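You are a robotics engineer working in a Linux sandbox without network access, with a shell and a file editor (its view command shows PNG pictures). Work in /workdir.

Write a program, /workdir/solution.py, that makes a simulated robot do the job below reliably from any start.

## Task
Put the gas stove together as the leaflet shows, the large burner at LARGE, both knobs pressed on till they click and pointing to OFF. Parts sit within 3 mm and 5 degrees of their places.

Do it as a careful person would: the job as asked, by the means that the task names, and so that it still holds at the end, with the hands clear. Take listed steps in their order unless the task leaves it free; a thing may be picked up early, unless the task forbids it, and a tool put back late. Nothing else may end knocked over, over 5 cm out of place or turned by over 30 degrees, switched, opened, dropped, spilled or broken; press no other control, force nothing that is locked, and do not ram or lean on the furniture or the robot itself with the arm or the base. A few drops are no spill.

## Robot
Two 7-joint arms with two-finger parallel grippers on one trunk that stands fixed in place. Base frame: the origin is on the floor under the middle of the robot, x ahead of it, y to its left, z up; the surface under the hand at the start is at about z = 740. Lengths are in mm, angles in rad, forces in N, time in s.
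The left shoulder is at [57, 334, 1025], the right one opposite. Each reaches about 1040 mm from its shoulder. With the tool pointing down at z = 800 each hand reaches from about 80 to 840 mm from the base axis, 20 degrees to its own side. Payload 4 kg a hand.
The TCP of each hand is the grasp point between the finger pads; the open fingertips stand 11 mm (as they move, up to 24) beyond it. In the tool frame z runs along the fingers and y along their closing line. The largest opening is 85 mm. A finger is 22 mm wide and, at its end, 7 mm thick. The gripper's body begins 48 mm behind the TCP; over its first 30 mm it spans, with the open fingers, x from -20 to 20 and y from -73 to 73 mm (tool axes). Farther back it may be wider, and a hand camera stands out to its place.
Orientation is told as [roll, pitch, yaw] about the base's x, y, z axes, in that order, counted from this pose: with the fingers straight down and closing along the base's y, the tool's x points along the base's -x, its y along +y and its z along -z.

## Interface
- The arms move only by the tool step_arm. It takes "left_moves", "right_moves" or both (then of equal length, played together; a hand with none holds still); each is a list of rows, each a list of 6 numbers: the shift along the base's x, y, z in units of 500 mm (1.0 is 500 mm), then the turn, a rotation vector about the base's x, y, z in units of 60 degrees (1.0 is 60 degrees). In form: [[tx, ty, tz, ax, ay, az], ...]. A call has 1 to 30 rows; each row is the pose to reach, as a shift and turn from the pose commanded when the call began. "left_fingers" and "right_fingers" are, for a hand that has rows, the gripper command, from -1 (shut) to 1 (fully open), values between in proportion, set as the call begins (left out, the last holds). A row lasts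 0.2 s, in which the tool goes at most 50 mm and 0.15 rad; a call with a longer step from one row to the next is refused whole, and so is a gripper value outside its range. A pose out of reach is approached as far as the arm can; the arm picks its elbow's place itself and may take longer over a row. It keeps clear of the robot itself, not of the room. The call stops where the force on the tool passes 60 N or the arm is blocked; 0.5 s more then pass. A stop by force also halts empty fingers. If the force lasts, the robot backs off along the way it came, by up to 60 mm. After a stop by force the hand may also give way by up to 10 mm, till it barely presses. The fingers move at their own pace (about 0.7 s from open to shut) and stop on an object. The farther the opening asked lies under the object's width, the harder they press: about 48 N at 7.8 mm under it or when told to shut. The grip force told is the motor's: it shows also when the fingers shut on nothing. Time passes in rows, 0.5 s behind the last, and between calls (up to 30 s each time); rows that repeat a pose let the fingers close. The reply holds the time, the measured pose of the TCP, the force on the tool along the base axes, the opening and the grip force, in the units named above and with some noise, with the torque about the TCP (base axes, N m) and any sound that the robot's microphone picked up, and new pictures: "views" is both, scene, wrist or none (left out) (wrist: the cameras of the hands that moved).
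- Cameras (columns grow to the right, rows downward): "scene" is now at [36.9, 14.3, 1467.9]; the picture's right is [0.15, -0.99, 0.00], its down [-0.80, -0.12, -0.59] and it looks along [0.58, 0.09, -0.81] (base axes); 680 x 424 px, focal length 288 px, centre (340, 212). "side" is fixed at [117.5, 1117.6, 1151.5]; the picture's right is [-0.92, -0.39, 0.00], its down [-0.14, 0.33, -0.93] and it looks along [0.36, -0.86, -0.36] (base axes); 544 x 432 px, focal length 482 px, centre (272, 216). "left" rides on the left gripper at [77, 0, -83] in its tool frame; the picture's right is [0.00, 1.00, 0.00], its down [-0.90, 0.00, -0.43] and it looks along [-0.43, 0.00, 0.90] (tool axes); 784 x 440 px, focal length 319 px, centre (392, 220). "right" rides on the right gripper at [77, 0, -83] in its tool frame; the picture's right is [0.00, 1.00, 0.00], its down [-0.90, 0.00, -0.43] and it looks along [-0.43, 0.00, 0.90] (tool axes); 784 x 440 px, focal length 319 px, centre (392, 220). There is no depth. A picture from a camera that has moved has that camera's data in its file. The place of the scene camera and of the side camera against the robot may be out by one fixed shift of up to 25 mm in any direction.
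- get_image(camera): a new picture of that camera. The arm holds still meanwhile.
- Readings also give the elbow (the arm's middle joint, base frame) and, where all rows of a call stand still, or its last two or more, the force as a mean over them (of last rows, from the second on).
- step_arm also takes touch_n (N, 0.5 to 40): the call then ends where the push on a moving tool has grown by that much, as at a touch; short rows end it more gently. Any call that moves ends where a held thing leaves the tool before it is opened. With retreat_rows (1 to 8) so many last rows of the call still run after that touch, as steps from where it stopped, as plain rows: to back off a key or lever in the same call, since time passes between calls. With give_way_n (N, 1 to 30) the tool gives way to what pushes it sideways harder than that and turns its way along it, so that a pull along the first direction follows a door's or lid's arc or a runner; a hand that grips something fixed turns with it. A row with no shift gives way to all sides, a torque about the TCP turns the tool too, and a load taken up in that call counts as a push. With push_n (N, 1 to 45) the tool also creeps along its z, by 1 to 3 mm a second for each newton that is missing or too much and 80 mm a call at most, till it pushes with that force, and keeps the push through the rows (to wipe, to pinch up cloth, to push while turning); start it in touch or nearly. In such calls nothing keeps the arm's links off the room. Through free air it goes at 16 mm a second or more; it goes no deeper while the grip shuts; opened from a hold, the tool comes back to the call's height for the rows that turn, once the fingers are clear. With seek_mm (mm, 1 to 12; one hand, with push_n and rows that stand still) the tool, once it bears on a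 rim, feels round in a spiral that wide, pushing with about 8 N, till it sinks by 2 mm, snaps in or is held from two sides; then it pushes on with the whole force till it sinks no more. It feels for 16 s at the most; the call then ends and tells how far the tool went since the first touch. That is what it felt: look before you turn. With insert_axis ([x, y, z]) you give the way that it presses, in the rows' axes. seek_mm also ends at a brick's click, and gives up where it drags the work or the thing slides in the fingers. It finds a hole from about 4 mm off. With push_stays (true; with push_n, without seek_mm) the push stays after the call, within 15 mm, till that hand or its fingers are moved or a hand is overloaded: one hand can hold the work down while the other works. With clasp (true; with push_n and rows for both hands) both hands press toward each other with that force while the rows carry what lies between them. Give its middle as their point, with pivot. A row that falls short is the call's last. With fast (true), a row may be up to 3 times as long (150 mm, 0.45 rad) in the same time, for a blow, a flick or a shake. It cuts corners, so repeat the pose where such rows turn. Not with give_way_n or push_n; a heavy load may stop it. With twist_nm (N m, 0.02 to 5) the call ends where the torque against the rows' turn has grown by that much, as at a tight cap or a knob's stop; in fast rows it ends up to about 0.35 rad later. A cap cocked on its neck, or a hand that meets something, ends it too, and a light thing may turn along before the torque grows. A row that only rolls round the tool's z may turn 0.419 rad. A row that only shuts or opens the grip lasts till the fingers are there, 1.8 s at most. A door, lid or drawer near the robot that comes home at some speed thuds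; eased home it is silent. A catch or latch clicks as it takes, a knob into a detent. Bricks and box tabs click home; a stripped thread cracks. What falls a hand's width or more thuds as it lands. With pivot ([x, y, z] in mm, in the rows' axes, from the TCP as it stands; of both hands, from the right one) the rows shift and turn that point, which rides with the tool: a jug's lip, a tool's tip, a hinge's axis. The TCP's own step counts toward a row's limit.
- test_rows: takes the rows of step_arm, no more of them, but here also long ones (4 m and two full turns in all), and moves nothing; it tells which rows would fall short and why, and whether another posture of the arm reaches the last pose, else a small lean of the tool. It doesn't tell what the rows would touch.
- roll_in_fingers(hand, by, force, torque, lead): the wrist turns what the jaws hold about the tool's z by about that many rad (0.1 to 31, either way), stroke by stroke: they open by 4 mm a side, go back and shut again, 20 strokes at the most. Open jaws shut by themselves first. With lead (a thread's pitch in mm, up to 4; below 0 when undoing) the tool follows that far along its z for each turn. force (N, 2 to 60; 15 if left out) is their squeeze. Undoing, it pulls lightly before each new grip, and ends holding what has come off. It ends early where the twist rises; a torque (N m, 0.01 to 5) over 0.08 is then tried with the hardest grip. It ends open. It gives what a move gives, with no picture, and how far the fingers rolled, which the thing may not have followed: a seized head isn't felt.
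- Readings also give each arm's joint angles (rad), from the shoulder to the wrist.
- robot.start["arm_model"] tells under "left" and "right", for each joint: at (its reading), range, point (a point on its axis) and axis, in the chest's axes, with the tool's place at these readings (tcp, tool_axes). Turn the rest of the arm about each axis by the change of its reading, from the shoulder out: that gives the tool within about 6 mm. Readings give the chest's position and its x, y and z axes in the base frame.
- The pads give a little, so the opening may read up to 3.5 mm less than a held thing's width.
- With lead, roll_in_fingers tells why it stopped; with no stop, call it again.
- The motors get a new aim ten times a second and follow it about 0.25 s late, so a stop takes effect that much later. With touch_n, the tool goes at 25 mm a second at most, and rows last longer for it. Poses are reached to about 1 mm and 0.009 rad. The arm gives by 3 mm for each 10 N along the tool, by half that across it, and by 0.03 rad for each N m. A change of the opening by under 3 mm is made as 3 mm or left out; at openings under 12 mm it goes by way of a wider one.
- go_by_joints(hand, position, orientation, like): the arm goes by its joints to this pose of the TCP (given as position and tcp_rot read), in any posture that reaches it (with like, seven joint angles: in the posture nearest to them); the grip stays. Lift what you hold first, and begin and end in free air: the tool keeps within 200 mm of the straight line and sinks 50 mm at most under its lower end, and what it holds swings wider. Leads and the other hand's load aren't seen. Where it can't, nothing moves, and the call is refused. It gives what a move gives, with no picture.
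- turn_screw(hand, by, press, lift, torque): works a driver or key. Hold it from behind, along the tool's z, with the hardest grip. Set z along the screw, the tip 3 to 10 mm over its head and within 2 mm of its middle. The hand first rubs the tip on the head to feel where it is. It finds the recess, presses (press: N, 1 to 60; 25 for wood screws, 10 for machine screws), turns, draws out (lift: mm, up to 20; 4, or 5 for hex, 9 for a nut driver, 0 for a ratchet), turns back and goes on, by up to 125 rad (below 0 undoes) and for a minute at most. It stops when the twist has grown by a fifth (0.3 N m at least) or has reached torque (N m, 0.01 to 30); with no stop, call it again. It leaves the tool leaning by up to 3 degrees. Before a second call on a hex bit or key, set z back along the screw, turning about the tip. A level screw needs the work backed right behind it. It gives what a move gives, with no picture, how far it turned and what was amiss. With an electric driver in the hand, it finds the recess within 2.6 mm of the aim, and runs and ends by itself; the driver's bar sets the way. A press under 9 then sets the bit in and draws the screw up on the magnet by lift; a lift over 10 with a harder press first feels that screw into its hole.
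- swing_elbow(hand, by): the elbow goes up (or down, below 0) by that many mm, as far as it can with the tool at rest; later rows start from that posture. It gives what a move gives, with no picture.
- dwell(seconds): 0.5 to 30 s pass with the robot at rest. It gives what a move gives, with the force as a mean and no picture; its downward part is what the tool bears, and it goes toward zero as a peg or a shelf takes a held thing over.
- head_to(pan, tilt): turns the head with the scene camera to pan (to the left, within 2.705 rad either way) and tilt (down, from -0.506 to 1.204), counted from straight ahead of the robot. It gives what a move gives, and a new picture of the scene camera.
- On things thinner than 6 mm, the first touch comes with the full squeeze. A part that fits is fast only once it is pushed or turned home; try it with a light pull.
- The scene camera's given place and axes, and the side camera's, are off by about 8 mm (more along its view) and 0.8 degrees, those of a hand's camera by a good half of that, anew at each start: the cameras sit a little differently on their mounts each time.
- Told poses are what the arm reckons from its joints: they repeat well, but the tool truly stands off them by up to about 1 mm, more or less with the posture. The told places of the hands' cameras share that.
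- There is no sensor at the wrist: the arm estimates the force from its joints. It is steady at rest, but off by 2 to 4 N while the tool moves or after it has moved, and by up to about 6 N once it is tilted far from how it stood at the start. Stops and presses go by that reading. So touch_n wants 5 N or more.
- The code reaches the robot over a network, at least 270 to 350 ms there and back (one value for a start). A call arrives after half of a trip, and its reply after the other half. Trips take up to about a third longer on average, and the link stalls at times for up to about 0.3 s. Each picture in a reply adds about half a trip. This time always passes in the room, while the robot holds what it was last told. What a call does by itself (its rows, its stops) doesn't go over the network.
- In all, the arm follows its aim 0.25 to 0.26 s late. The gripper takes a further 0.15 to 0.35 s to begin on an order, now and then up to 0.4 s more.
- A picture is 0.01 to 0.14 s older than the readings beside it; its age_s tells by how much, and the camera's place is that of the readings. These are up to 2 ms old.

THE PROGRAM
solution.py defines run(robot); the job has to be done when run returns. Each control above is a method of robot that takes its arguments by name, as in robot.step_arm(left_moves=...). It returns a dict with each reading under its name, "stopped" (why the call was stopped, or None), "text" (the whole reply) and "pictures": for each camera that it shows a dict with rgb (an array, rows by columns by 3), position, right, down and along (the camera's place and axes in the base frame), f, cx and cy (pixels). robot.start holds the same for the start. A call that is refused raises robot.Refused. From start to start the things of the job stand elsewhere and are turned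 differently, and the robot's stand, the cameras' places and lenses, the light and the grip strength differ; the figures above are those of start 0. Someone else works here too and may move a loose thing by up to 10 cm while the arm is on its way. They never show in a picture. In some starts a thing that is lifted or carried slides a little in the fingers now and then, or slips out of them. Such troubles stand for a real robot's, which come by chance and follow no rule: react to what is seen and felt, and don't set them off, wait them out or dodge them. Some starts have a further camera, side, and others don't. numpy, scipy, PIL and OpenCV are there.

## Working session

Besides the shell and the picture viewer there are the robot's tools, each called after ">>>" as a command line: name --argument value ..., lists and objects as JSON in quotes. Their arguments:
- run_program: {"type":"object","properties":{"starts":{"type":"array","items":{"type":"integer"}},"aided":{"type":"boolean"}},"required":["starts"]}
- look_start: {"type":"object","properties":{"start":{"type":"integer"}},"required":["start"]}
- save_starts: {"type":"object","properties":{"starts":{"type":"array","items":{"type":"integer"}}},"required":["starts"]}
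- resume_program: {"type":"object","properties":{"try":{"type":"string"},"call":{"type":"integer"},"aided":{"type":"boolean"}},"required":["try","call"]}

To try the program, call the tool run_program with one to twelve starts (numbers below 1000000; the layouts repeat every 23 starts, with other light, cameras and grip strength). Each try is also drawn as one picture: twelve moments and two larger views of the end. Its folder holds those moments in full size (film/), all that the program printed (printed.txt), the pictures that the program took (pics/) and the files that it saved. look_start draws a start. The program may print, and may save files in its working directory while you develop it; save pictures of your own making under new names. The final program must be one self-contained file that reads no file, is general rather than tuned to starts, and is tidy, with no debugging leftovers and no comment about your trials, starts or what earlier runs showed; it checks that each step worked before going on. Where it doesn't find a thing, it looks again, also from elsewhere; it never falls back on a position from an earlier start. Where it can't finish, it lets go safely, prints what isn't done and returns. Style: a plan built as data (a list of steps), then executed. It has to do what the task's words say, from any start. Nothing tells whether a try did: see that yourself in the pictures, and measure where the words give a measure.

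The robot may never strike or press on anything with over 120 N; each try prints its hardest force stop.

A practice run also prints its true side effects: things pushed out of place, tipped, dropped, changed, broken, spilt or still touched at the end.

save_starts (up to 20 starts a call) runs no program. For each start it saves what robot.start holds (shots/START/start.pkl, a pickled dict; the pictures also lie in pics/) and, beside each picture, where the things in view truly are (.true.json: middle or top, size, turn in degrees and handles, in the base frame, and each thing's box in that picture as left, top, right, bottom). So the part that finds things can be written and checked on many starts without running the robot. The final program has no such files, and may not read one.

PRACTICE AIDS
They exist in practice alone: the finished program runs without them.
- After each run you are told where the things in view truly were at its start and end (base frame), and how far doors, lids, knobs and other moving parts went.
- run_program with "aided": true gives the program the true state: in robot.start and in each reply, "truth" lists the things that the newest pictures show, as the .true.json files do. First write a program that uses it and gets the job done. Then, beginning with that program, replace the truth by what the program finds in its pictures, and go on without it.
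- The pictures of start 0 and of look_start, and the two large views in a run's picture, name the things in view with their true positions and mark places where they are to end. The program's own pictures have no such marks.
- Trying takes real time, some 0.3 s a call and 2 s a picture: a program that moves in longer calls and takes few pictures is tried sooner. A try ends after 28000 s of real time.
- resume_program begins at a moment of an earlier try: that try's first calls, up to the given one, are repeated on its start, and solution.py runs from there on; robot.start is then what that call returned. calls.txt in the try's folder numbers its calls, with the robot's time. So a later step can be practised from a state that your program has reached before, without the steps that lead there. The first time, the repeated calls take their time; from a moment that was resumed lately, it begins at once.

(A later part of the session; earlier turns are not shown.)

```bash
cd /workdir; cat src/25_posture.py src/30_stove.py src/40_hand.py
```

```text
# ---------------------------------------------------------------------------------------------
# Finding a part that has fallen, in whatever posture
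# ---------------------------------------------------------------------------------------------

EDGE_BINS = 8


def thin_edges(view):
    """Mask of the picture's edges, and the direction across them at each pixel."""
    tone = cv2.GaussianBlur(view.tone, (0, 0), 0.8)
    slopes = np.stack([cv2.Sobel(tone, cv2.CV_32F, *order) / 8 for order in ((1, 0), (0, 1))])
    channel = (slopes ** 2).sum(0).argmax(-1)[None, ..., None]
    dx, dy = np.take_along_axis(slopes, channel, -1)[..., 0]
    edges = cv2.Canny((dx * 1000).astype(np.int16), (dy * 1000).astype(np.int16), 70, 130, L2gradient=True)
    return edges > 0, np.arctan2(dy, dx)


class Sighting:
    """What a view shows beyond the things that are known, with an eye to one shape."""

    def __init__(self, view, shape, known, open_ground):
        self.view = view
        explained, covered = np.zeros_like(view.free), np.zeros_like(view.free)
        for thing in known:
            if view.shows(thing.cloud()).any():
                points, _ = visible_edges(view, thing)
                for u, v in np.round(view.project(thing.pose.out(points))).astype(int):
                    cv2.circle(explained, (int(u), int(v)), 3, 1, -1)
                if thing.shape.colour == shape.colour != 'grey':
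                    for u, v in np.round(view.project(thing.cloud(2.0))).astype(int):
                        cv2.circle(covered, (int(u), int(v)), 4, 1, -1)
        edges, self.across = thin_edges(view)
        self.edges = edges & (explained == 0) & (view.free > 0)
        self.colour = view.colour(shape.colour) * (1 - 0.6 * covered)
        own = cv2.dilate(view.colour(shape.colour) * (1 - covered), disc(2))
        self.strange = (self.edges * open_ground * own).astype(np.float32)

    def edge_maps(self, blur):
        """For each direction, how near each pixel is to an edge that runs that way (0 to 1)."""
        maps = []
        for index in range(EDGE_BINS):
            alike = self.edges & (np.abs(wrap(self.across - index * np.pi / EDGE_BINS, np.pi)) < np.pi / EDGE_BINS)
            distance = cv2.distanceTransform((~alike).astype(np.uint8), cv2.DIST_L2, 3)
            maps.append(np.exp(-0.5 * (np.minimum(distance, 50) / blur) ** 2))
        return np.where(self.view.free > 0, maps, 0.3).astype(np.float32)


def strange_places(sightings, shape, ground, count):
    """Where over the ground (a grid of points) the views show the most of something unknown."""
    votes, weights = np.zeros(ground.shape[:2]), np.full(ground.shape[:2], 0.3)
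    middles, cell = ground + UP * min(shape.height, shape.radius) / 2, norm(ground[1, 0] - ground[0, 0])
    reach = np.hypot(shape.radius, shape.height / 2)
    for sighting in sightings:
        view = sighting.view
        scale = view.f / np.maximum(view.camera.into(middles)[..., 2], 50)
        density = sample(cv2.GaussianBlur(sighting.strange, (0, 0), 2.5), view.project(middles)) * scale
        shown = view.shows(middles) & (np.linalg.norm(middles - view.camera.p, axis=-1) < 620)
        kernel = disc(int(reach / cell) + 1).astype(np.float32)
        votes += np.sqrt(np.maximum(cv2.filter2D((density * shown).astype(np.float32), -1, kernel), 0)) * shown
        weights += shown
    votes = cv2.GaussianBlur((votes / weights).astype(np.float32), (0, 0), 0.3 * reach / cell)
    places = []
    while len(places) < count and votes.max() ** 2 * cell ** 2 > 1.5 * shape.radius:
        places.append(ground[np.unravel_index(votes.argmax(), votes.shape)])
        votes[np.linalg.norm((ground - places[-1])[..., :2], axis=-1) < 1.7 * reach] = 0
    return places


def postures(shape):
    """Turns that cover all the ways in which the part can lie."""
    index = np.arange(170) + 0.5
    heights = 1 - 2 * index / len(index)
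    axes = [UP, -UP] + [np.sqrt(1 - z * z) * heading(2.39996 * i) + z * UP for i, z in zip(index, heights)]
    spins = np.arange(5) / 5 * min(shape.period, np.pi) if shape.period else [0.0]
    return [turn_between(UP, axis) @ turn(UP * spin) for axis in axes for spin in spins]


def coarse_match(sightings, maps, thing, shifts):
    """The thing at the shift where its edges and its colour are met best."""
    scores, cloud = np.zeros(len(shifts)), thing.cloud()
    cloud = cloud[::max(1, len(cloud) // 20)]
    for sighting, edge_maps in zip(sightings, maps):
        view = sighting.view
        moves = view.project(thing.middle + shifts)[:, None] - view.project(thing.middle)
        points, normals = visible_edges(view, thing, most=45)
        if len(points) > 8:
            bins = np.round(np.arctan2(normals[:, 1], normals[:, 0]) / np.pi * EDGE_BINS).astype(int) % EDGE_BINS
            uv = np.clip(view.project(thing.pose.out(points)) + moves + 0.5, 0, vec(*view.free.shape[::-1]) - 1)
            scores += edge_maps[bins, uv[..., 1].astype(int), uv[..., 0].astype(int)].mean(1)
        scores += 0.4 * sample(sighting.colour, view.project(cloud) + moves).mean(1)
    return Thing(thing.shape, thing.pose.shifted(shifts[scores.argmax()]), float(scores.max()))


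def slot_contrast(views, thing, height):
    """How much the wall's tone varies from place to place at that height."""
    total, angles = 0.0, np.arange(0, 2 * np.pi, 0.5 / thing.shape.radius)
    outward = np.stack([np.cos(angles), np.sin(angles), 0 * angles], 1)
    points = thing.pose.out(outward * thing.shape.radius + UP * height)
    for view in views:
        rays = view.camera.p - points
        facing = ((outward @ thing.pose.R.T) * rays).sum(1) > 0.3 * np.linalg.norm(rays, axis=1)
        tone = sample(view.tone, view.project(points))[:, :2].mean(1)
        dip = np.minimum(np.roll(tone, 5), np.roll(tone, -5)) - tone
        total += float((np.clip(dip, 0, 2) ** 2)[facing & view.shows(points)].sum())
    return total


def upended(thing):
    return thing.turned(turn(thing.pose.R[:, 0] * np.pi))


def height_over(ground, thing):
    """The gap under the thing; ground lets points down on the table or the stove."""
    cloud = thing.cloud(2.0)
    return float((cloud - ground(cloud))[:, 2].min()) - 0.5


def plausibility(sightings, thing, known, ground):
    """The fitted thing's score, lessened where its colour is missing or it can't rest there."""
    cloud = thing.cloud(2.0)
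    colour = [sample(s.view.colour(thing.shape.colour), s.view.project(cloud[s.view.shows(cloud)])) for s in sightings]
    height = height_over(ground, thing)
    sunk = sum(other.shape.holds(other.pose.into(cloud), 1.5).mean() for other in known)
    propped = any(other.shape.holds(other.pose.into(cloud - 3 * UP), -1.0).any() for other in known)
    amiss = max(-height, 0 if propped else height)
    missing = max(0.0, 0.8 - np.concatenate([[0.0], *colour]).mean())
    return thing.score - 0.7 * missing - min(0.3, 0.04 * max(0.0, amiss - 1.5)) - min(0.3, 3 * sunk)


def find_posture(sightings, shape, place, known, ground):
    """The part as it lies on the ground at about that place, or on the known things there."""
    views = [sighting.view for sighting in sightings]
    step = max(3.0, shape.radius / 14)
    maps = [s.edge_maps(0.75 * step * s.view.f / norm(s.view.camera.p - place)) for s in sightings]
    known = [thing for thing in known if norm((thing.pose.p - place)[:2]) < thing.shape.radius + shape.radius + 40]
    pile = max([thing.cloud()[:, 2].max() - place[2] for thing in known], default=0.0)
    level = square(np.zeros(3), 7 * step, step).reshape(-1, 3)
    shifts = np.vstack([level + UP * z for z in np.arange(0, min(pile, 56) + 0.1, 4.0)])
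    rough = []
    for R in postures(shape):
        thing = Thing(shape, Pose(np.zeros(3), R))
        thing = thing.shifted(place - thing.middle)
        rough.append(coarse_match(sightings, maps, thing.shifted(-UP * height_over(ground, thing)), shifts))
    rough.sort(key=lambda thing: -thing.score)
    spread = (6, 6, 6, 0.25, 0.25, 0.25 if shape.period else 0.001)
    fits = [fit_edges(views, thing, spread, frame=thing.pose.R, reaches=(7.0, 5.0, 3.0, 2.0)) for thing in rough[:16]]
    fits.sort(key=lambda thing: -plausibility(sightings, thing, known, ground))
    fits = fits[:4] + [upended(thing) for thing in fits[:2]]
    if shape is KNOB:
        fits += [Thing(shape, thing.pose.spun(np.pi)) for thing in fits[:4]]
    fits = [fit_edges(views, thing, spread, known, thing.pose.R, reaches=(3.0, 2.0, 1.5)) for thing in fits]
    best = max((Thing(shape, thing.pose, plausibility(sightings, thing, known, ground)) for thing in fits),
               key=lambda thing: thing.score)
    if shape.slots:
        right, wrong = (slot_contrast(views, best, height) for height in (shape.slots, shape.height - shape.slots))
        best = upended(best) if wrong > 1.5 * right else best
    return upended(best) if shape is KNOB_RING and best.pose.tilt > np.pi / 2 else best


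# ---------------------------------------------------------------------------------------------
# The stove, its labels and the leaflet
# ---------------------------------------------------------------------------------------------

def locate_stove(view):
    """The stove's rough pose from its pair of large red flames and the marks round them, or None."""
    z = TABLE_Z + STOVE_HEIGHT
    grid = square(vec(*view.camera.p[:2], z), 520, 1.5)
    red = (sample(view.colour('red') * view.free, view.project(grid)) > 0.5).astype(np.uint8)
    _, _, stats, middles = cv2.connectedComponentsWithStats(red)
    flames = [grid[int(round(row)), int(round(column))] for stat, (column, row) in zip(stats[1:], middles[1:])
              if 35 < stat[4] * 1.5 ** 2 < 220]
    left_flame, best, most = STOVE_MARKS[2][0], None, 3
    for a in flames:
        for b in flames:
            if abs(norm(a - b) - 120) < 8:
                R = turn(UP * (np.arctan2(*(a - b)[1::-1]) - np.pi / 2))
                stove = Pose(a - R @ left_flame, R)
                count = len(find_marks(view, stove, 8.0))
                if count > most and abs(stove.yaw) < np.pi / 2:
                    best, most = stove, count
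    return best


def find_mark(view, place, colour, radius, slack):
    """The pixel at which the view shows the middle of a mark that lies near place, or None."""
    step = 0.3
    grid = square(place, 1.8 * radius + slack, step)
    uv = view.project(grid)
    seen = sample(view.free, uv, cv2.INTER_NEAREST) > 0
    if seen.mean() < 0.5:
        return None
    patch = sample(view.rgb, uv).astype(np.float32)
    value = cv2.GaussianBlur(-patch[..., 1] if colour == 'dark' else patch[..., 0] - patch[..., 1], (0, 0), 1.2)
    ground = np.median(value[seen])
    peak = value[seen & (np.linalg.norm(grid - place, axis=-1) < slack + 0.5 * radius)].max(initial=ground)
    if peak - ground < 12:
        return None
    count, labels, stats, _ = cv2.connectedComponentsWithStats(((value > (ground + peak) / 2) | ~seen).astype(np.uint8))
    middles = []
    for index in range(1, count):
        column, row, width, height, area = stats[index]
        whole = min(column, row) > 0 and max(column + width, row + height) < len(grid) and seen[labels == index].all()
        disc_like = area > 0.66 * width * height and max(width, height) < 1.45 * min(width, height)
        if whole and 0.55 < area * step ** 2 / (np.pi * radius ** 2) < 1.7 and (disc_like or colour == 'red'):
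            middles.append(grid[labels == index].mean(0))
    middles = [middle for middle in middles if norm(middle - place) < slack]
    return view.project(min(middles, key=lambda middle: norm(middle - place))) if middles else None


def find_marks(view, stove, slack, marks=STOVE_MARKS):
    """Pairs of a mark's place on the stove and its pixel."""
    pairs = [(place, find_mark(view, stove.out(place), colour, radius, slack)) for place, colour, radius in marks]
    return [(place, pixel) for place, pixel in pairs if pixel is not None]


def calibrate(views, stove, mount=None, top=None):
    """Fits the stove's pose, and the camera's true seat on its mount unless that is given.

    top is the height of the stove top, if it has been felt. The arm may stand a little off its told pose in
    each view. Returns the mount and the stove, with the mean error in pixels (infinite if too few marks showed).
    """
    marks = [mark for mark in STOVE_MARKS if mount is None or mark[0][2] == 0]
    top, top_spread = (TABLE_Z + STOVE_HEIGHT, 1.0) if top is None else (top, 0.03)
    spread = np.r_[vec(3.5, 3.5, 3.5, 0.007, 0.007, 0.007) * (1.0 if mount is None else 1e-3),
                   100, 100, top_spread, 1, np.full(3 * len(views), 0.6)]
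    mount, guess = mount or Pose(np.zeros(3)), flat_pose(vec(*stove.p[:2], top), stove.yaw)

    def unpack(x):
        x = x * spread
        seat = mount @ Pose(x[:3], turn(x[3:6]))
        for view, offset in zip(views, x[10:].reshape(-1, 3)):
            view.camera = (view.told @ seat).shifted(offset)
        return seat, guess.shifted(x[6:9]).spun(x[9])

    def misfit(x, found):
        pose = unpack(x)[1]
        errors = [view.project(pose.out(place)) - pixel for view, pairs in zip(views, found) for place, pixel in pairs]
        errors = np.concatenate(errors)
        return np.r_[0.2 * x, errors / (1 + (errors / 0.8) ** 2) ** 0.25]

    x, error = np.zeros(len(spread)), np.inf
    for slack, least_radius in ((20.0, 5.0), (5.0, 0.0), (2.5, 0.0)):
        pose = unpack(x)[1]
        found = [find_marks(view, pose, slack, [mark for mark in marks if mark[2] >= least_radius]) for view in views]
        if sum(map(len, found)) < 1.5 * len(views):
            return *unpack(x), np.inf
        result = least_squares(misfit, x, args=(found,))
        x, error = result.x, float(np.abs(result.fun[len(x):]).mean())
    return *unpack(x), error


def word_picture(ink):
    """The inked part of a picture, brought to one size and contrast."""
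    rows, columns = np.nonzero(ink > 0.5 * np.percentile(ink, 98))
    word = ink[rows.min():rows.max() + 1, columns.min():columns.max() + 1].astype(np.float32)
    word = cv2.GaussianBlur(cv2.resize(word, (100, 20), interpolation=cv2.INTER_AREA), (0, 0), 1.8)
    return (word - word.mean()) / (word.std() + 1e-6)


def label_vote(views, stove):
    """Above 0 if the stove's left label reads LARGE and its right one SMALL, below 0 the other way round."""
    words = {}
    for word in ('LARGE', 'SMALL'):
        canvas = np.zeros((60, 220), np.uint8)
        cv2.putText(canvas, word, (8, 48), cv2.FONT_HERSHEY_SIMPLEX, 1.8, 255, 6)
        words[word] = word_picture(canvas)
    down, right = np.meshgrid(np.arange(-18, 18, 0.4), np.arange(-45, 45, 0.4), indexing='ij')
    vote = 0.0
    for view in views:
        for side, place in LABEL_AT.items():
            points = stove.out(place - np.stack([down, right, 0 * down], -1))
            if view.shows(points).all():
                grey = sample(view.tone, view.project(points)).mean(-1)
                seen = word_picture(cv2.morphologyEx(grey, cv2.MORPH_BLACKHAT, disc(8)) + 1e-3)
                vote += side * float((seen * (words['LARGE'] - words['SMALL'])).mean())
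    return vote


def leaflet_contrast(floors, places, yaw, margin):
    """For each place of the leaflet and each point of its foot and sides, how much greener it is outside than in."""
    slope = LEAFLET_TOP / norm(LEAFLET_TOP)
    foot = [(vec(0, y, 0) + slope * margin, vec(-margin, y, 0)) for y in np.linspace(-195, 195, 24)]
    sides = [[vec(0, side * (LEAFLET_HALF_WIDTH + beyond), 0) + edge * length for beyond in (-margin, margin)]
             for side in (-1, 1) for edge in (slope, heading(0)) for length in np.linspace(10, 120, 12)]
    points = places[:, None, None] + flat_pose(np.zeros(3), yaw).out(foot + sides)
    green = np.array([sample((floor.view.colour('green') - 0.5) * floor.free, floor.view.project(points))
                      for floor in floors])
    return green[..., 1] - green[..., 0]


def locate_leaflet(floors, stove):
    """The pose of the leaflet behind the stove; None unless its foot and a side show against the green table."""
    best = Pose(vec(*stove.out(vec(220, 0, 0))[:2], floors[0].z))
    for margin, reach, step, angles in ((12, 160, 8, np.arange(-0.35, 0.36, 0.035)),
                                        (3, 12, 2, np.arange(-0.04, 0.041, 0.01))):
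        places, yaws = square(best.p, reach, step).reshape(-1, 3), best.yaw + angles
        scores = np.array([leaflet_contrast(floors, places, yaw, margin).mean((0, 2)) for yaw in yaws])
        row, column = np.unravel_index(scores.argmax(), scores.shape)
        best = flat_pose(places[column], yaws[row])
    foot, *sides = (leaflet_contrast(floors, best.p[None], best.yaw, 6).max(0) > 0.9).reshape(3, -1).sum(1)
    log('leaflet support', foot, sides)  #DEV
    return best if foot >= 10 and max(sides) >= 8 else None


def leaflet_corners(leaflet):
    """The wedge that the leaflet fills with its stand."""
    return leaflet.out([corner + vec(0, side * LEAFLET_HALF_WIDTH, 0) for side in (-1, 1)
                        for corner in (np.zeros(3), LEAFLET_TOP, vec(LEAFLET_TOP[0] + 20, 0, 0))])


def table_depth(floor):
    """The largest x at which the view shows the table top."""
    grid = square(vec(*floor.view.camera.p[:2], floor.z) + vec(250, 0, 0), 400, 5.0)
    green = (sample(floor.view.colour('green') * floor.free, floor.view.project(grid)) > 0.9).astype(np.uint8)
    green = cv2.morphologyEx(green, cv2.MORPH_OPEN, np.ones((9, 21), np.uint8))
    return float(grid[..., 0][green > 0].max(initial=0.0))


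# ---------------------------------------------------------------------------------------------
# Moving a hand
# ---------------------------------------------------------------------------------------------

FOREARM_TO_TCP = 309.5
WRIST_REACH = (290.0, 724.0)
UPPER_ARM, FOREARM = 421.0, 314.0
REST_JOINTS = [-1.05, 0.29, -0.8, 1.71, 0.22, 1.24, 2.16]
FREE, CARRY, GUARDED = 44.0, 28.0, 5.0      # mm for each row


class Trouble(Exception):
    """A step did not go as planned; it may be tried again."""


class Unfinished(Exception):
    """The job can't go on."""


class Hand:
    def __init__(self, robot, name):
        self.robot, self.name = robot, name
        self.side = 1 if name == 'left' else -1
        self.shoulder = vec(*robot.start['arm_model'][name]['point'][1]) + robot.start['chest position']
        self.rest = Pose(vec(400, 490 * self.side, 1020), tool_axes(0, 0, 1.2 * self.side))
        self.mount = None       # the camera's true pose in its told frame
        self.stove = None       # the stove's pose as this arm reckons it
        self.table = None       # the table's colour in this camera
        self.held = None        # the thing in the fingers, with its pose in tool axes
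        self.grasp = None       # how it was taken
        self.dropped = None     # a thing that has slipped out, where it was last held
        self.arrived = True     # whether the last call went to its end
        self.clicked = False    # whether a click was heard since this was cleared
        self.read(robot.start)
        self.aim = self.tool

    def read(self, reply):
        self.tool = Pose(reply[f'{self.name}_position'], tool_axes(*reply[f'{self.name}_tcp_rot']))
        self.opening = float(np.clip(reply[f'{self.name}_grip_width'], 0, 85))
        self.joints = vec(*reply[f'{self.name}_joint angles'])
        self.force = vec(*reply[f'{self.name}_ft_force'])  #DEV

    def wrist(self, pose):
        """Where the wrist is for this tool pose, seen from the shoulder."""
        return pose.p - FOREARM_TO_TCP * pose.R[:, 2] - self.shoulder

    def angles(self, pose):
        """Roll, pitch and yaw of the pose; the yaw is counted the way round that the last joint can go."""
        roll, pitch, yaw = Rotation.from_matrix(pose.R @ FINGERS_DOWN).as_euler('xyz')
        middle = np.arctan2(*self.wrist(pose)[1::-1]) + 2.2 * self.side
        return vec(roll, pitch, middle + wrap(yaw - middle))

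    def strain(self, pose, slack=0.0):
        """How awkward the pose is for the arm: 0 when easy, infinite when out of reach."""
        wrist = self.wrist(pose)
        reach, bearing = norm(wrist), np.arctan2(wrist[1], wrist[0])
        twist = self.side * (self.angles(pose)[2] - bearing)
        if not (WRIST_REACH[0] - 15 * slack < reach < WRIST_REACH[1] + 4 * slack
                and -0.1 - 0.2 * slack < twist < 4.7 + 0.3 * slack and abs(bearing) < 1.75):
            return np.inf
        rise = np.arcsin(wrist[2] / reach) - np.arccos((FOREARM ** 2 + reach ** 2 - UPPER_ARM ** 2) / (2 * FOREARM * reach))
        bend = np.arccos(np.clip((np.cos(rise) * heading(bearing) + np.sin(rise) * UP) @ pose.R[:, 2], -1, 1))
        if bend > 1.95 + 0.05 * slack:
            return np.inf
        return (max(0.0, reach - 700) / 30 + max(0.0, 370 - reach) / 60 + max(0.0, bend - 1.7) * 4
                + max(0.0, 0.45 - bend) * 3 + max(0.0, 0.4 - twist) + max(0.0, twist - 3.6))

    def between(self, start, goal, step, turn_step=0.13):
        """Poses on the straight way from start to goal, goal included."""
        first, last = self.angles(start), self.angles(goal)
        count = max(1, int(np.ceil(max(norm(goal.p - start.p) / step, np.abs(last - first) @ (1, 1, 1) / turn_step))))
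        return [Pose(start.p + share * (goal.p - start.p), tool_axes(*(first + share * (last - first))))
                for share in np.arange(1, count + 1) / count]

    def way(self, goals, step, turn_step=0.13):
        starts = [self.aim, *goals[:-1]]
        return [pose for start, goal in zip(starts, goals) for pose in self.between(start, goal, step, turn_step)]

    def rows(self, poses):
        return [[float(v) for v in (*(pose.p - self.aim.p) / 500, *rotvec_of(pose.R @ self.aim.R.T) / (np.pi / 3))]
                for pose in poses]

    def can_reach(self, goals):
        """Asks the robot whether the arm can go through these poses from where it is."""
        poses = self.way(goals, 400.0, 1.2)
        reply = self.robot.test_rows(**{f'{self.name}_moves': self.rows(poses[:30])})
        return 'fall short' not in reply['text']

    def play(self, poses, opening=None, **options):
        """One call of the arm through the poses."""
        if opening is not None:
            options[f'{self.name}_fingers'] = float(np.clip(opening / 42.5 - 1, -1, 1))
        reply = self.robot.step_arm(**{f'{self.name}_moves': self.rows(poses)}, **options)
        self.read(reply)
        self.aim = poses[-1]
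        self.clicked |= any(sound in str(reply.get('heard', '')) for sound in ('snap', 'click'))
        self.arrived = not reply['stopped'] and 'out of reach' not in reply['text']
        if not self.arrived or 'push_n' in options:
            self.aim = self.tool
        if self.held and ('left the tool' in reply['text'] or self.opening < max(1.5, self.grasp.width - 6)):
            self.dropped, self.held = Thing(self.held.shape, self.tool @ self.held.pose), None
            raise Trouble(f'the {self.dropped.shape.name} slipped out of the fingers')
        return reply

    def move(self, *goals, step=FREE, opening=None):
        """Goes through free air along straight lines; raises Trouble if it does not get there."""
        poses = self.way(goals, step, 0.13 * min(1.0, 0.3 + step / FREE))
        poses.append(poses[-1])
        while poses:
            count = 20 if len(poses) > 21 else len(poses)
            reply = self.play(poses[:count], opening)
            poses, opening = poses[count:], None
            if reply['stopped'] or (not self.arrived and norm(self.tool.p - goals[-1].p) > 3 and not poses):
                raise Trouble(f'the {self.name} hand fell short: {reply["stopped"] or "out of reach"}')
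            if poses and not self.arrived:
                poses = self.way([poses[0]], step)[:-1] + poses

    def feel(self, goal, force, step=GUARDED):
        """Goes to the goal, but stops at a touch of that force; tells whether it touched."""
        poses = self.way([goal], step)
        for first in range(0, len(poses), 30):
            reply = self.play(poses[first:first + 30], touch_n=force)
            if not self.arrived:
                return bool(reply['stopped'])
        return False

    def grip(self, opening):
        self.play([self.aim] * 5, opening)

    def go_to_rest(self):
        """From free air to the resting pose, in the arm's usual posture."""
        roll, pitch, yaw = self.angles(self.rest)
        try:
            self.read(self.robot.go_by_joints(hand=self.name, position=[float(v) for v in self.rest.p],
                                              orientation=[float(roll), float(pitch), float(yaw)], like=REST_JOINTS))
            self.aim = self.tool
        except self.robot.Refused:
            self.move(self.rest)

    def look(self):
        """A picture of the hand's camera. Later moves count from where the tool truly stood for it."""
        reply = self.play([self.aim], views='wrist')
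        self.aim = self.tool
        view = View(reply['pictures'][self.name], self.tool, self.mount, self.table)
        view.hide(self.tool, finger_blocks(self.opening), 14 if self.mount is None else 3)
        self.table = view.table
        return view


def looking_at(point, distance, pitch, yaw):
    """The tool pose that has the point in the middle of the hand's picture."""
    R = tool_axes(0, pitch, yaw)
    return Pose(point - R @ (CAMERA_AT + distance * CAMERA_ALONG), R)
```

```bash
cd /workdir; cat src/50_plan.py src/54_scene.py
```

```text
# ---------------------------------------------------------------------------------------------
# The plan
# ---------------------------------------------------------------------------------------------

@dataclass(frozen=True)
class Step:
    shape: Shape
    label: str          # the burner that the part belongs to
    fixture: Shape      # the burner post or the spindle that it goes round
    seat: float         # height of the seated part's underside over the stove top
    over: float         # height of the highest thing that it has to pass on its way down
    guides: tuple       # what it has to fit round or into
    press: bool = False

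    def __str__(self):
        return f'the {self.shape.name} at {self.label}'

    def covers(self, other):
        return self.label == other.label and (other.shape in self.guides or self.press and other.shape is KNOB_RING)


STAGES = [
    lambda size: Step(TRAY, size, POST, 0, 16, (POST,)),
    lambda size: Step(CUP[size], size, POST, 3, 16, (POST,)),
    lambda size: Step(BURNER, size, POST, 22, 38, (CUP[size],)),
    lambda size: Step(FLAME_RING[size], size, POST, 22, 56, (CUP[size],)),
    lambda size: Step(LID[size], size, POST, 31, 56, (FLAME_RING[size], BURNER)),
    lambda size: Step(SUPPORT, size, POST, 0, 56, (TRAY,)),
    lambda size: Step(KNOB_RING, size, SPINDLE, 0, 20, (SPINDLE,)),
    lambda size: Step(KNOB, size, SPINDLE, 8, 20, (SPINDLE,), press=True),
]
PLAN = [stage(size) for stage in STAGES for size in ('LARGE', 'SMALL')]


# ---------------------------------------------------------------------------------------------
# Grasps
# ---------------------------------------------------------------------------------------------

@dataclass
class Grasp:
    tool: Pose          # in the part's frame
    width: float
    opening: float      # on the way in
    cost: float

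    @property
    def release(self):
        return max(self.opening - 4, min(self.width + 8, 85.0), 13.0)


# For each round part: where up its wall the pads meet it, how far the fingertips go beyond that, and how
# near to its underside they may come.
GRIP = {**{cup: (16.7, 8.7, 2.0) for cup in CUP.values()}, **{ring: (7.5, 3.0, 1.3) for ring in FLAME_RING.values()},
        **{lid: (8.5, 3.0, 5.5) for lid in LID.values()},
        BURNER: (23.0, 8.0, 9.0), KNOB_RING: (4.0, 2.0, 1.3), KNOB: (8.0, 4.0, 1.5)}
PAD_HALF_WIDTH = 11.0
TRAY_WALL_LEAN = 0.495
PITCH_LIMITS = (-0.9, 1.15)     # of a hand that works just over the table
YAWS = np.arange(24) * np.pi / 12


def pinch(tips, axes, width, opening, cost):
    return Grasp(Pose(tips - axes[:, 2] * fingertip(width), axes), width, opening, cost)


def across(part, axes, depth, lowest, cost):
    """A roomy and a snug grasp across a round part; the pads' low corners stay at or over the height lowest."""
    width = 38.0 if part.shape is KNOB else 2 * part.shape.radius
    middle = part.pose.out(UP * GRIP[part.shape][0])
    downward = axes[:, 0] * (-1 if axes[2, 0] > 0 else 1)
    corner = depth * axes[:, 2] + PAD_HALF_WIDTH * downward
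    lack = lowest + abs(axes[2, 1]) * (width / 2 + 10) - (middle + corner)[2]
    if lack > 0:
        level = vec(*downward[:2], 0) / norm(downward[:2])
        aside = 5 * (1 - np.arcsin(-downward[2]) / 0.8)
        corner += lack * UP + min(1.0, lack / 3) * (aside - corner @ level) * level
    tips = part.pose.into(middle + corner - PAD_HALF_WIDTH * downward)
    return [pinch(tips, part.pose.R.T @ axes, width, min(85.0, width + room), cost + extra)
            for room, extra in ((20, 0), (9, 4))]


def seating_grasps(shape):
    """The ways to hold a part so that it can be set into its seat."""
    if shape is TRAY:
        return [pinch(vec(0, 69.8 * side, 6.6), tool_axes(-TRAY_WALL_LEAN * side, 0, 0), 3.5, 9.0, 0)
                for side in (1, -1)]
    if shape is SUPPORT:
        return [pinch(54 * heading(np.pi / 4) + UP * 48, tool_axes(0, pitch, np.pi / 4 + yaw), 5.0, 28.0,
                      cost + 12 * pitch ** 2)
                for yaw, cost in ((np.pi, 0), (0, 1.5)) for pitch in (0, -0.27, 0.27)]
    return [grasp for pitch in np.arange(-5, 7) * 0.135
            for yaw in (YAWS[np.abs(np.cos(YAWS)) > 0.4] if shape is KNOB else [0])
            for grasp in across(Thing(shape, Pose(np.zeros(3))), tool_axes(0, pitch, yaw), *GRIP[shape][1:],
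                                14 * pitch ** 2)]


def look_alikes(shape, pose):
    """The poses that put the part just where this one does."""
    return [pose.spun(angle) for angle in (np.arange(0, 2 * np.pi - 1e-6, shape.period) if shape.period else YAWS)]


def moving_grasps(part, floor_z):
    """The ways to pick up a part as it lies; the more upright it can then be put down, the cheaper."""
    if part.shape not in GRIP:
        return [Grasp(spin @ grasp.tool, grasp.width, grasp.opening, grasp.cost)
                for grasp in seating_grasps(part.shape) for spin in look_alikes(part.shape, Pose(np.zeros(3)))]
    grasps = []
    for spin in np.arctan2(-part.pose.R[2, 0], part.pose.R[2, 1]) + YAWS:
        closing = part.pose.R @ heading(spin)
        yaw = np.arctan2(closing[1], closing[0]) - np.pi / 2
        for pitch in np.arange(-9, 12) * 0.1 if abs(closing[2]) < 0.3 else []:
            axes = turn_between(heading(yaw + np.pi / 2), closing) @ tool_axes(0, pitch, yaw)
            axis = part.pose.R[:, 2] @ axes
            upright_pitch = np.arctan2(axis[0], -axis[2])
            lean = abs(upright_pitch - np.clip(upright_pitch, *PITCH_LIMITS))
            cost = 25 * lean + 2 * (pitch ** 2 + min(upright_pitch ** 2, 1.0)) + 30 * closing[2] ** 2
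            grasps += across(part, axes, 8.0, floor_z + 1.0, cost)
    return grasps


def resting_poses(held, openings):
    """Tool poses that rest the held part on the floor at the origin, with its lean.

    They are the most upright few from which it falls on its foot, and the one that is most nearly upside down.
    """
    upright, poses = held.pose.R.T, []
    fingers = corners_of([block for opening in openings for block in finger_blocks(opening)])
    for lean in sorted(np.linspace(-np.pi, np.pi, 127), key=abs):
        tool = Pose(np.zeros(3), turn(upright[:, 1] * lean) @ upright)
        part = Thing(held.shape, tool @ held.pose)
        tool = tool.shifted(-vec(*part.middle[:2], part.cloud(2.0)[:, 2].min() - 0.5))
        if tool.out(fingers)[:, 2].min() > -0.5 and tool.out(BODY_CORNERS)[:, 2].min() > 6 and tool.R[2, 2] < -0.3:
            poses.append((tool, abs(lean)))
    return [pose for pose in poses[:7:2] if pose[1] < 1.3] + [pose for pose in poses[-1:] if pose[1] >= 1.3]


def backed_off(tool, distance):
    return tool.shifted(-distance * tool.R[:, 2])


# ---------------------------------------------------------------------------------------------
# Keeping clear of things
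# ---------------------------------------------------------------------------------------------

def patch(corner, first, second, spacing):
    """Points over the parallelogram with that corner and these two sides."""
    a, b = (np.linspace(0, 1, int(norm(side) / spacing) + 2) for side in (first, second))
    return (corner + a[:, None, None] * first + b[:, None] * second).reshape(-1, 3)


def walls_of(block, spacing):
    low, (x, y, z) = vec(*block.low), np.diag(vec(*block.high) - vec(*block.low))
    return np.vstack([patch(corner, side, z, spacing)
                      for corner, side in ((low, x), (low + y, x), (low, y), (low + x, y))])


def leaflet_cloud(leaflet):
    """Points on the leaning sheet and on the plate that it stands on."""
    foot, top, back, far_foot = leaflet_corners(leaflet)[:4]
    rims = [patch(end + 3 * UP, side - foot, 0 * UP, 5) for end in (foot, far_foot) for side in (top, back)]
    return np.vstack([patch(foot, top - foot, far_foot - foot, 12), *rims])


class Obstacles:
    def __init__(self, points, stove, wall):
        self.points, self.stove, self.wall = points, stove, wall

    def headroom(self, points):
        """The least distance of the points from the table and the stove's body."""
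        local = self.stove.into(points)
        return min(STOVE_BODY.distance(local).min(), local[:, 2].min() + STOVE_HEIGHT)

    def clearance(self, tool, opening, held=None, enough=25.0):
        """The least distance of the gripper, and of what it holds, from the things round it."""
        near = self.points[np.abs(self.points - (tool.p - 100 * tool.R[:, 2])).max(1) < 280]
        local = tool.into(near)
        local = local[(np.abs(local[:, :2]).max(1) < 100 + enough) & (local[:, 2] < 25 + enough)]
        least = min(block.distance(local).min(initial=enough) for block in finger_blocks(opening) + BODY_BLOCKS)
        corners = tool.out(BODY_CORNERS)
        least = min(least, self.headroom(corners), self.wall - corners[:, 0].max())
        if held is not None:
            part = Thing(held.shape, tool @ held.pose)
            local = part.pose.into(near)
            beyond = np.stack([np.hypot(local[:, 0], local[:, 1]) - held.shape.radius,
                               np.maximum(-local[:, 2], local[:, 2] - held.shape.height)], 1)
            least = min(least, np.linalg.norm(np.maximum(beyond, 0), axis=1).min(initial=enough),
                        self.headroom(part.cloud(10.0)))
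        return float(least)

    def hides(self, point, eye):
        """Whether something stands between the eye and the surroundings of the point."""
        ray = (eye - point) / norm(eye - point)
        along = (self.points - point) @ ray
        aside = np.linalg.norm(self.points - point - along[:, None] * ray, axis=1)
        return bool(((along > 12) & (along < norm(eye - point)) & (aside < 10)).any())

    def cost(self, hand, poses, opening):
        """How bad these poses are for the hand; infinite if it can't take one of them."""
        total, gap = max(hand.strain(pose) for pose in poses), np.inf
        for pose in poses:
            if total < np.inf and gap > 0.5:
                gap = min(gap, self.clearance(pose, opening))
        return np.inf if gap <= 0.5 else total + (max(0.0, 18 - gap) / 6) ** 2 + 4 * max(0.0, 3 - gap)

    def ways(self, start, goal):
        """Ways that might lead from start to goal, the simplest first."""
        front = self.stove.p[0] - 30
        for leave, enter in ((0, 0), (70, 0), (0, 70), (140, 0), (70, 70), (0, 140)):
            out, into = backed_off(start, leave), backed_off(goal, enter)
            yield [out, into, goal]
            for rise in (0, 35, 80, 140):
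                height = max(out.p[2], into.p[2]) + rise
                first, last = out.at_height(height), into.at_height(height)
                drawn_in = [pose.shifted(vec(front - pose.p[0], 0, 0)) for pose in (first, last)]
                for middle in ([], drawn_in[:1], drawn_in[1:], drawn_in):
                    for way in ([first, *middle, last], [*middle, last], [first, *middle]):
                        yield [out, *way, into, goal]

    def route(self, hand, start, goal, opening, held=None):
        """Poses to go through from start to goal, by the lowest way that is clear and within reach."""
        at_start, at_goal = (self.clearance(pose, opening, held) for pose in (start, goal))
        if at_goal < 0.5:
            raise Trouble(f'no room for the {hand.name} hand')
        best, widest = None, -np.inf
        for goals in self.ways(start, goal):
            poses = [pose for a, b in zip([start, *goals], goals) for pose in hand.between(a, b, 14.0, 0.15)]
            if all(hand.strain(pose, slack=1.0) < np.inf for pose in poses[2:-1:2]):
                spare = np.inf
                for pose in poses:
                    # Near a tight start or goal the hand can't be asked to keep the full distance.
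                    wanted = min(10.0, at_start - 1.5 + 0.1 * norm(pose.p - start.p),
                                 at_goal - 1.5 + 0.1 * norm(pose.p - goal.p))
                    gap = self.clearance(pose, opening, held)
                    spare = min(spare, gap - wanted if gap >= min(wanted, 3.0) else -np.inf)
                    if spare <= widest:
                        break
                if spare > widest:
                    best, widest = goals, spare
                if spare >= 0:
                    break
        if best is None:
            raise Trouble(f'no clear way for the {hand.name} hand')
        return [pose for before, pose in zip([start, *best], best)
                if norm(pose.p - before.p) > 0.5 or norm(pose.R - before.R) > 1e-3] or [goal]


# ---------------------------------------------------------------------------------------------
# What stands where
# ---------------------------------------------------------------------------------------------

class Scene:
    """What is known of the work place, and how the hands get about in it."""

    def __init__(self, robot):
        self.robot = robot
        self.hands = [Hand(robot, 'left'), Hand(robot, 'right')]
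        self.stove = None       # rough pose; each hand has its own exact one
        self.leaflet = None
        self.wall = np.inf      # x of the wall behind the table
        self.sides = {}         # label: 1 for the stove's left, -1 for its right
        self.loose = []         # parts that lie about
        self.fitted = {}        # step: its part, in the stove's frame
        self.table_places = []  # where parts have stood

    def stove_for(self, hand):
        return hand.stove or self.stove

    def hand_for(self, point):
        return self.hands[int(point[1] < 0)]

    def seat(self, hand, step):
        return self.stove_for(hand) @ Pose(FIXTURE_AT[step.fixture, self.sides[step.label]] + UP * step.seat)

    def ground(self, hand, points):
        """The points let down on the stove top or the table."""
        stove = self.stove_for(hand)
        local = stove.into(points) * (1, 1, 0)
        local[..., 2] = np.where(STOVE_BODY.distance(local - 30 * UP) < -4, 0, -STOVE_HEIGHT)
        return stove.out(local)

    def on_stove(self, hand, steps=PLAN):
        """The posts and spindles, and the fitted parts of these steps."""
        things = [Thing(shape, Pose(place)) for (shape, _), place in FIXTURE_AT.items()]
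        things += [self.fitted[step] for step in steps if step in self.fitted]
        return [Thing(thing.shape, self.stove_for(hand) @ thing.pose) for thing in things]

    def uppermost(self):
        """The steps whose fitted parts nothing else rests on."""
        return [step for step in PLAN if step in self.fitted and not any(other.covers(step) for other in self.fitted)]

    def stack(self, hand, step):
        """What else is at the step's place."""
        return [thing for thing in self.on_stove(hand, [other for other in PLAN if other is not step])
                if norm((thing.pose.p - self.seat(hand, step).p)[:2]) < 20]

    def obstacles(self, hand, without=None, seating=None):
        """What the hand has to keep clear of, bar one loose part and what the step named seating builds on."""
        stove, fixed = self.stove_for(hand), self.on_stove(hand)
        if seating is not None:
            beneath = {seating.fixture} | {step.shape for step in PLAN[:PLAN.index(seating)]}
            fixed = [thing for thing in fixed
                     if thing.shape not in beneath or norm((thing.pose.p - self.seat(hand, seating).p)[:2]) > 20]
        clouds = [thing.cloud() for thing in self.loose + fixed if thing is not without]
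        clouds += [stove.out(walls_of(STOVE_BODY, 7.0)), stove.out(walls_of(GAS_PIPE, 6.0))]
        if self.leaflet is not None:
            clouds.append(leaflet_cloud(self.leaflet))
        return Obstacles(np.vstack(clouds), stove, self.wall)

    def free_spots(self, hand, shape):
        """Places on the table with room for the part, the handiest first."""
        known = np.vstack([self.stove.out(STOVE_BODY.corners()), *self.table_places])
        table, points = cv2.convexHull(known[:, :2].astype(np.float32)), self.obstacles(hand).points
        middle, options = self.stove.p + vec(-20, 450 * hand.side, 0), []
        for spot in self.ground(hand, square(middle, 270, 30.0).reshape(-1, 3)):
            inside = cv2.pointPolygonTest(table, (float(spot[0]), float(spot[1])), True)
            room = np.linalg.norm((points - spot)[:, :2], axis=1).min() - shape.radius
            if spot[2] < self.stove.p[2] - 30 and inside > 20 and room > 12:
                options.append((norm(spot - middle) / 100 - min(room, 130) / 25 - min(inside, 110) / 40, spot))
        spots = []
        for _, spot in sorted(options, key=lambda option: option[0]):
            if all(norm(spot - other) > 55 for other in spots):
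                spots.append(spot)
        return spots[:6]

    def travel(self, hand, goal, opening=None, step=FREE):
        widest = max(hand.opening, opening or 0)
        goals = self.obstacles(hand).route(hand, hand.aim, goal, widest, hand.held)
        log('travel', hand.name, [g.p.round() for g in goals], hand.angles(goal))  #DEV
        hand.move(*goals, step=step, opening=opening)

    def rest(self, hand):
        if norm(hand.tool.p - hand.rest.p) < 5:
            return
        try:
            self.travel(hand, hand.rest)
        except Trouble:
            hand.move(backed_off(hand.aim, 80), step=20.0)
        if np.abs(hand.joints - REST_JOINTS).max() > 0.45 or norm(hand.tool.p - hand.rest.p) > 5:
            hand.go_to_rest()

    def use(self, hand):
        """Gets the other hand out of the way."""
        for other in self.hands:
            if other is not hand:
                self.rest(other)

    def shut_over(self, hand, point):
        """Brings the shut fingertips over the point; gives the tool pose that has them on it."""
        obstacles, options = self.obstacles(hand), []
        for yaw in YAWS + self.stove_for(hand).yaw:
            pose = Pose(point + UP * fingertip(0), tool_axes(0, 0, yaw))
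            cost = obstacles.cost(hand, [pose.shifted(UP * 20)], 0.0)
            options.append((cost + 0.3 * abs(hand.angles(pose)[2] - hand.angles(hand.aim)[2]), pose))
        pose = min(options, key=lambda option: option[0])[1]
        self.use(hand)
        self.travel(hand, pose.shifted(UP * 20), opening=0.0)
        return pose
```

```bash
cd /workdir; cat src/57_scout.py
```

```text
# ---------------------------------------------------------------------------------------------
# Looking round
# ---------------------------------------------------------------------------------------------

SURVEYS = [((-100, 470), (130, 480), (310, 380)),       # places to look at, from the stove's middle
           ((-140, 400), (60, 560), (280, 520)),
           ((-170, 600), (150, 330), (330, 280))]
EXAMINED = 3.0          # the score of a part that was looked at from all round
GOOD_FIT = 0.42


class Scout(Scene):
    """Finds the stove and the parts with the hands' cameras."""

    def __init__(self, robot):
        super().__init__(robot)
        self.last_seen = {}     # shape: where a part that is missing was last
        self.fallen = set()     # shapes of which a missing part may lie in any posture

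    def prepare(self):
        for hand in self.hands:
            hand.go_to_rest()
        self.find_stove()
        vote = sum(self.calibrate_hand(hand) for hand in self.hands)
        log('vote', vote)  #DEV
        if abs(vote) < 0.3:
            raise Trouble('the labels LARGE and SMALL could not be read')
        self.sides = {'LARGE': int(np.sign(vote)), 'SMALL': -int(np.sign(vote))}
        self.find_leaflet()
        for places in SURVEYS:
            for hand in self.hands:
                if Counter(step.shape for step in PLAN) - Counter(thing.shape for thing in self.loose):
                    self.survey(hand, places)

    # ----- taking pictures

    def look_from(self, hand, pose):
        """A picture from that pose; None if the hand can't get there."""
        self.use(hand)
        try:
            self.travel(hand, pose, opening=85.0)
        except Trouble as trouble:  #DEV
            log('look_from', trouble)  #DEV
            return None  #DEV
        except Trouble:
            return None
        return hand.look()

    def view_of(self, hand, point, distance, lowest=0.0):
        """A picture of the point from as nearly above as the hand can; None if it can't."""
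        obstacles, options = self.obstacles(hand), []
        for short in (0, 60, 120, 200):
            target = point - short * heading(np.arctan2(*(point - hand.shoulder)[1::-1]))
            for pitch in (0.3, 0.1, -0.1, -0.3):
                for twist in (0.35, 0.9, 1.6):
                    yaw = np.arctan2(*(target - hand.shoulder)[1::-1]) + twist * hand.side
                    pose = looking_at(target, distance, pitch, yaw)
                    pose = pose.at_height(max(pose.p[2], lowest))
                    options.append((hand.strain(pose) + short / 40 + (0.3 - pitch) * 2 + 0.3 * twist, pose))
        for cost, pose in sorted(options, key=lambda option: option[0])[:12]:
            view = self.look_from(hand, pose) if cost < np.inf and obstacles.clearance(pose, 85.0) > 20 else None
            if view is not None:
                return view
        return None

    def views_round(self, hand, point, distance, count, slant=0.6):
        """Pictures of the point from different sides, each about that far off the vertical."""
        obstacles, options, views = self.obstacles(hand), [], []
        for farther in (0, 50, 120):
            for pitch in (-0.45, -0.2, 0.05, 0.3, 0.7):
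                for yaw in YAWS[::2]:
                    pose = looking_at(point, distance + farther, pitch, yaw)
                    if hand.strain(pose) < np.inf and obstacles.clearance(pose, 85.0) > 18:
                        ray = pose.R @ CAMERA_ALONG
                        options.append((hand.strain(pose) + farther / 50 + 4 * abs(np.arccos(-ray[2]) - slant)
                                        + 2 * max(0.0, pitch - 0.3) + 4 * obstacles.hides(point, pose.out(CAMERA_AT)),
                                        ray, pose))
        for _ in range(count + 3):
            if options and len(views) < count:
                options.sort(key=lambda option: option[0] + sum(
                    6 * max(0.0, 1 - norm(option[1] - view.camera.R[:, 2]) / (1.6 * slant)) for view in views))
                view = self.look_from(hand, options.pop(0)[2])
                views += [view] if view is not None else []
        return views

    # ----- the stove and the leaflet

    def find_stove(self):
        for x, y, z in ((400, 110, 1060), (330, 300, 1100), (500, 20, 1100)):
            for hand in self.hands:
                hand.move(Pose(vec(x, y * hand.side, z), tool_axes(0, 0.1, 0.1 * hand.side)), opening=85.0)
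                self.stove = locate_stove(hand.look())
                if self.stove is not None:
                    log('stove', self.stove.p, self.stove.yaw)  #DEV
                    return
                hand.move(hand.rest)
        raise Trouble('the stove was not found')

    def calibrate_hand(self, hand):
        """Looks at the stove's marks from all round and feels its top; returns what the labels read."""
        views = []
        for x, y, distance, pitch, twist in (
                (-75, 85, 290, 0.2, 0.3), (-65, 95, 200, -0.25, 0.4), (-65, 110, 190, 0.0, 1.6),
                (-70, 100, 250, 0.35, 1.9), (-60, 95, 210, 0.0, 3.1), (-90, 60, 290, 0.1, 2.6),
                (-70, 100, 250, 0.0, 1.0), (-70, 80, 230, 0.2, 2.2), (-80, 100, 260, 0.0, 0.5)):
            point = self.stove.out(vec(x, y * hand.side, 0))
            pose = looking_at(point, distance, pitch, np.arctan2(*(point - hand.shoulder)[1::-1]) + twist * hand.side)
            view = self.look_from(hand, pose) if hand.strain(pose) < np.inf else None
            views += [view] if view is not None else []
            if len(views) >= 6:
                _, stove, error = calibrate(views, self.stove)
                log('calib', hand.name, stove.p, np.degrees(stove.yaw), error)  #DEV
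                if error < 0.3:
                    self.stove = stove
                    top = self.feel_height(hand, stove.out(vec(-75, 30 * hand.side, 0)))
                    hand.mount, hand.stove, _ = calibrate(views, stove, top=top)
                    log('calib', top, hand.mount.p, hand.stove.p)  #DEV
                    return label_vote(views, hand.stove)
        raise Trouble(f"the {hand.name} hand's camera could not be calibrated")

    def feel_height(self, hand, point):
        """The height of the surface at about this point, by a light touch of the fingertips."""
        pose = self.shut_over(hand, point)
        touched = hand.feel(pose.shifted(-10 * UP), 6.0, step=3.0)
        height = hand.tool.p[2] - fingertip(0)
        hand.move(pose.shifted(UP * 20), step=15.0)
        if not touched or abs(height - point[2]) > 5:
            raise Trouble('the fingers did not meet the stove top where it was seen')
        return height

    def follow_stove(self):
        """Looks whether the stove still stands where it did, and measures it anew if not."""
        for hand in self.hands:
            views = self.views_round(hand, hand.stove.out(vec(-135, 20, 0)), 290, 2, slant=0.35)
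            for guess in [hand.stove] + [locate_stove(view) for view in views]:
                _, stove, error = calibrate(views, guess, hand.mount, hand.stove.p[2]) if guess else (0, 0, np.inf)
                log('follow', hand.name, error, stove and stove.p - hand.stove.p)  #DEV
                if views and error < 0.3:
                    if norm(stove.out(STOVE_MARKS[0][0]) - hand.stove.out(STOVE_MARKS[0][0])) < 2.5:
                        return
                    hand.stove = self.stove = stove
                    break

    def find_leaflet(self):
        floors = []
        for x, y in ((130, 40), (190, 200), (100, -60)):
            for hand in sorted(self.hands, key=lambda h: -h.side * self.stove.p[1]):
                view = self.view_of(hand, self.stove.out(vec(x, y * hand.side, -STOVE_HEIGHT)), 400, lowest=1040)
                floors += [self.table_in(hand, view)] if view is not None else []
                self.leaflet = view and locate_leaflet(floors, self.stove)
                if self.leaflet is not None:
                    log('leaflet', self.leaflet.p, np.degrees(self.leaflet.yaw))  #DEV
                    return
        raise Trouble('the leaflet was not found')

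    # ----- parts that stand upright on the table

    def table_in(self, hand, view):
        stove = self.stove_for(hand)
        hidden = view.outline(stove.out(STOVE_BODY.corners()), 3) | view.outline(stove.out(GAS_PIPE.corners()), 3)
        if self.leaflet is not None:
            hidden |= view.outline(leaflet_corners(self.leaflet), 3)
        return Floor(view, stove.p[2] - STOVE_HEIGHT, view.free & (1 - hidden) & view.table_top())

    def survey(self, hand, places):
        """Looks over the hand's side of the table."""
        depths = []
        for x, y in places:
            point = self.stove.p + vec(x, y * hand.side, -STOVE_HEIGHT)
            view = self.view_of(hand, point, 340)
            if view is not None:
                self.take_in(hand, view, point, 420)
                depths.append(table_depth(self.table_in(hand, view)))
        if max(depths, default=0) > self.stove.p[0] + 300:
            self.wall = min(self.wall, max(depths))
        log('wall', self.wall, depths)  #DEV

    def take_in(self, hand, view, centre, half):
        """Brings the list of loose parts up to date with what the view shows round centre."""
        floor = self.table_in(hand, view)
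        green = view.colour('green') * floor.free
        for thing in list(self.loose):
            if sample(green, view.project(thing.cloud())).mean() > 0.6 and refine(view, thing).score < 0.55:
                log('  gone', thing.shape.name, thing.pose.p)  #DEV
                self.miss(thing)
        for rough in find_parts(floor, SHAPES, centre, half):
            seen = refine(view, rough)
            score, rivals = rough.score + seen.score, [thing for thing in self.loose if same_place(seen, thing)]
            if seen.score < 0.3 or score < 1.3 or any(thing.score == EXAMINED for thing in rivals):
                continue
            if len(rivals) == 1 and rivals[0].shape is seen.shape:
                if score > rivals[0].score or norm(seen.pose.p - rivals[0].pose.p) > 4:
                    rivals[0].pose, rivals[0].score = seen.pose, score
            elif all(score > thing.score for thing in rivals):
                log('  seen', rough.shape.name, seen.pose.p, round(np.degrees(seen.pose.yaw)), '%.2f %.2f' % (rough.score, seen.score), [t.shape.name for t in rivals])  #DEV
                self.loose = [thing for thing in self.loose if thing not in rivals]
                self.loose.append(Thing(seen.shape, seen.pose, score))
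                self.table_places.append(seen.pose.p)

    # ----- parts that are missing

    def miss(self, thing, fallen=False):
        """Notes that a part is no longer where it was."""
        self.loose = [other for other in self.loose if other is not thing]
        self.last_seen[thing.shape] = thing.middle
        if fallen or thing.score == EXAMINED:
            self.fallen.add(thing.shape)

    def open_ground(self, hand, view):
        """Mask of where the view would show no edges if no part lay there."""
        stove = self.stove_for(hand)
        top = Block((*vec(*STOVE_BODY.low[:2]) + 9, 0), (*vec(*STOVE_BODY.high[:2]) - 9, 0))
        mask = cv2.erode(self.table_in(hand, view).free, disc(3)) | view.outline(stove.out(top.corners()), 0)
        for block in STOVE_PRINT:
            mask &= 1 - view.outline(stove.out(block.corners()), 2)
        return mask

    def examine(self, shape, place):
        """The part that lies at about that place, from close pictures all round; None if there is none."""
        hand = self.hand_for(place)
        views = self.views_round(hand, place + UP * 12, 160 + 1.6 * shape.radius, 3)
        if len(views) < 2:
            return None
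        known, ground = self.loose + self.on_stove(hand), partial(self.ground, hand)
        thing = find_posture([Sighting(view, shape, known, view.free) for view in views], shape, place, known, ground)
        log('examine', shape.name, place, thing.middle, 'tilt', np.degrees(thing.pose.tilt), thing.score, pic=(views, thing, known))  #DEV
        log_case('examine', self, hand, shape, place, views)  #DEV
        if thing.score < GOOD_FIT:
            return None
        for axis in (UP, -UP):
            flat = thing.turned(turn_between(thing.pose.R[:, 2], axis))
            if thing.pose.R[:, 2] @ axis > 0.997 and abs(height_over(ground, flat)) < 2:
                thing = flat.shifted(-UP * height_over(ground, flat))
        return Thing(shape, thing.pose, EXAMINED)

    def hunt(self, shape, centre, tried):
        """Looks round centre for a part in any posture, but not at the places tried, to which it adds."""
        hand = self.hand_for(centre)
        centre, known = self.ground(hand, centre), self.loose + self.on_stove(hand)
        views = self.views_round(hand, centre, 330, 2, slant=0.3)
        sightings = [Sighting(view, shape, known, self.open_ground(hand, view)) for view in views]
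        log_case('hunt', self, hand, shape, centre, views)  #DEV
        for place in strange_places(sightings, shape, self.ground(hand, square(centre, 320, 4.0)), 3):
            if sum(norm(place - other) < 15 for other in tried) < 2:
                tried.append(place)
                thing = self.examine(shape, place)
                if thing is not None:
                    self.loose.append(thing)
                    return

    def search(self, shape):
        """Looks for a part in one place after another, and pauses after each."""
        near, tried = self.last_seen.get(shape), []
        if shape not in self.fallen:
            if near is not None:
                hand = self.hand_for(near)
                view = self.view_of(hand, self.ground(hand, near), 320)
                yield view and self.take_in(hand, view, near, 320)
            for places in SURVEYS[1:]:
                for hand in sorted(self.hands, key=lambda h: near is None or h is not self.hand_for(near)):
                    yield self.survey(hand, places)
        centres = [self.stove.out(vec(x, y * side, 0)) for side in (1, -1) for x in (-120, 80, 280)
                   for y in (120, 340, 560) if x < 200 or y > 200]
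        if near is not None:
            centres = [near, *sorted(centres, key=lambda centre: norm(centre - near))]
        for centre in centres:
            yield self.hunt(shape, centre, tried)

    def find(self, step):
        """The loose parts that this step could use, those that have fallen first, then those on its side."""
        wanted = sum(other.shape is step.shape and other not in self.fitted for other in PLAN)

        def known():
            return sorted((thing for thing in self.loose if thing.shape is step.shape), key=lambda t: -t.score)[:wanted]

        if len(known()) < wanted:
            for _ in self.search(step.shape):
                if len(known()) == wanted:
                    self.fallen.discard(step.shape)
                    break
        if not known():
            raise Unfinished(f'no {step.shape.name} was found')
        side = self.sides[step.label]
        return sorted(known(), key=lambda thing: (thing.score != EXAMINED, -side * thing.pose.p[1]))
```

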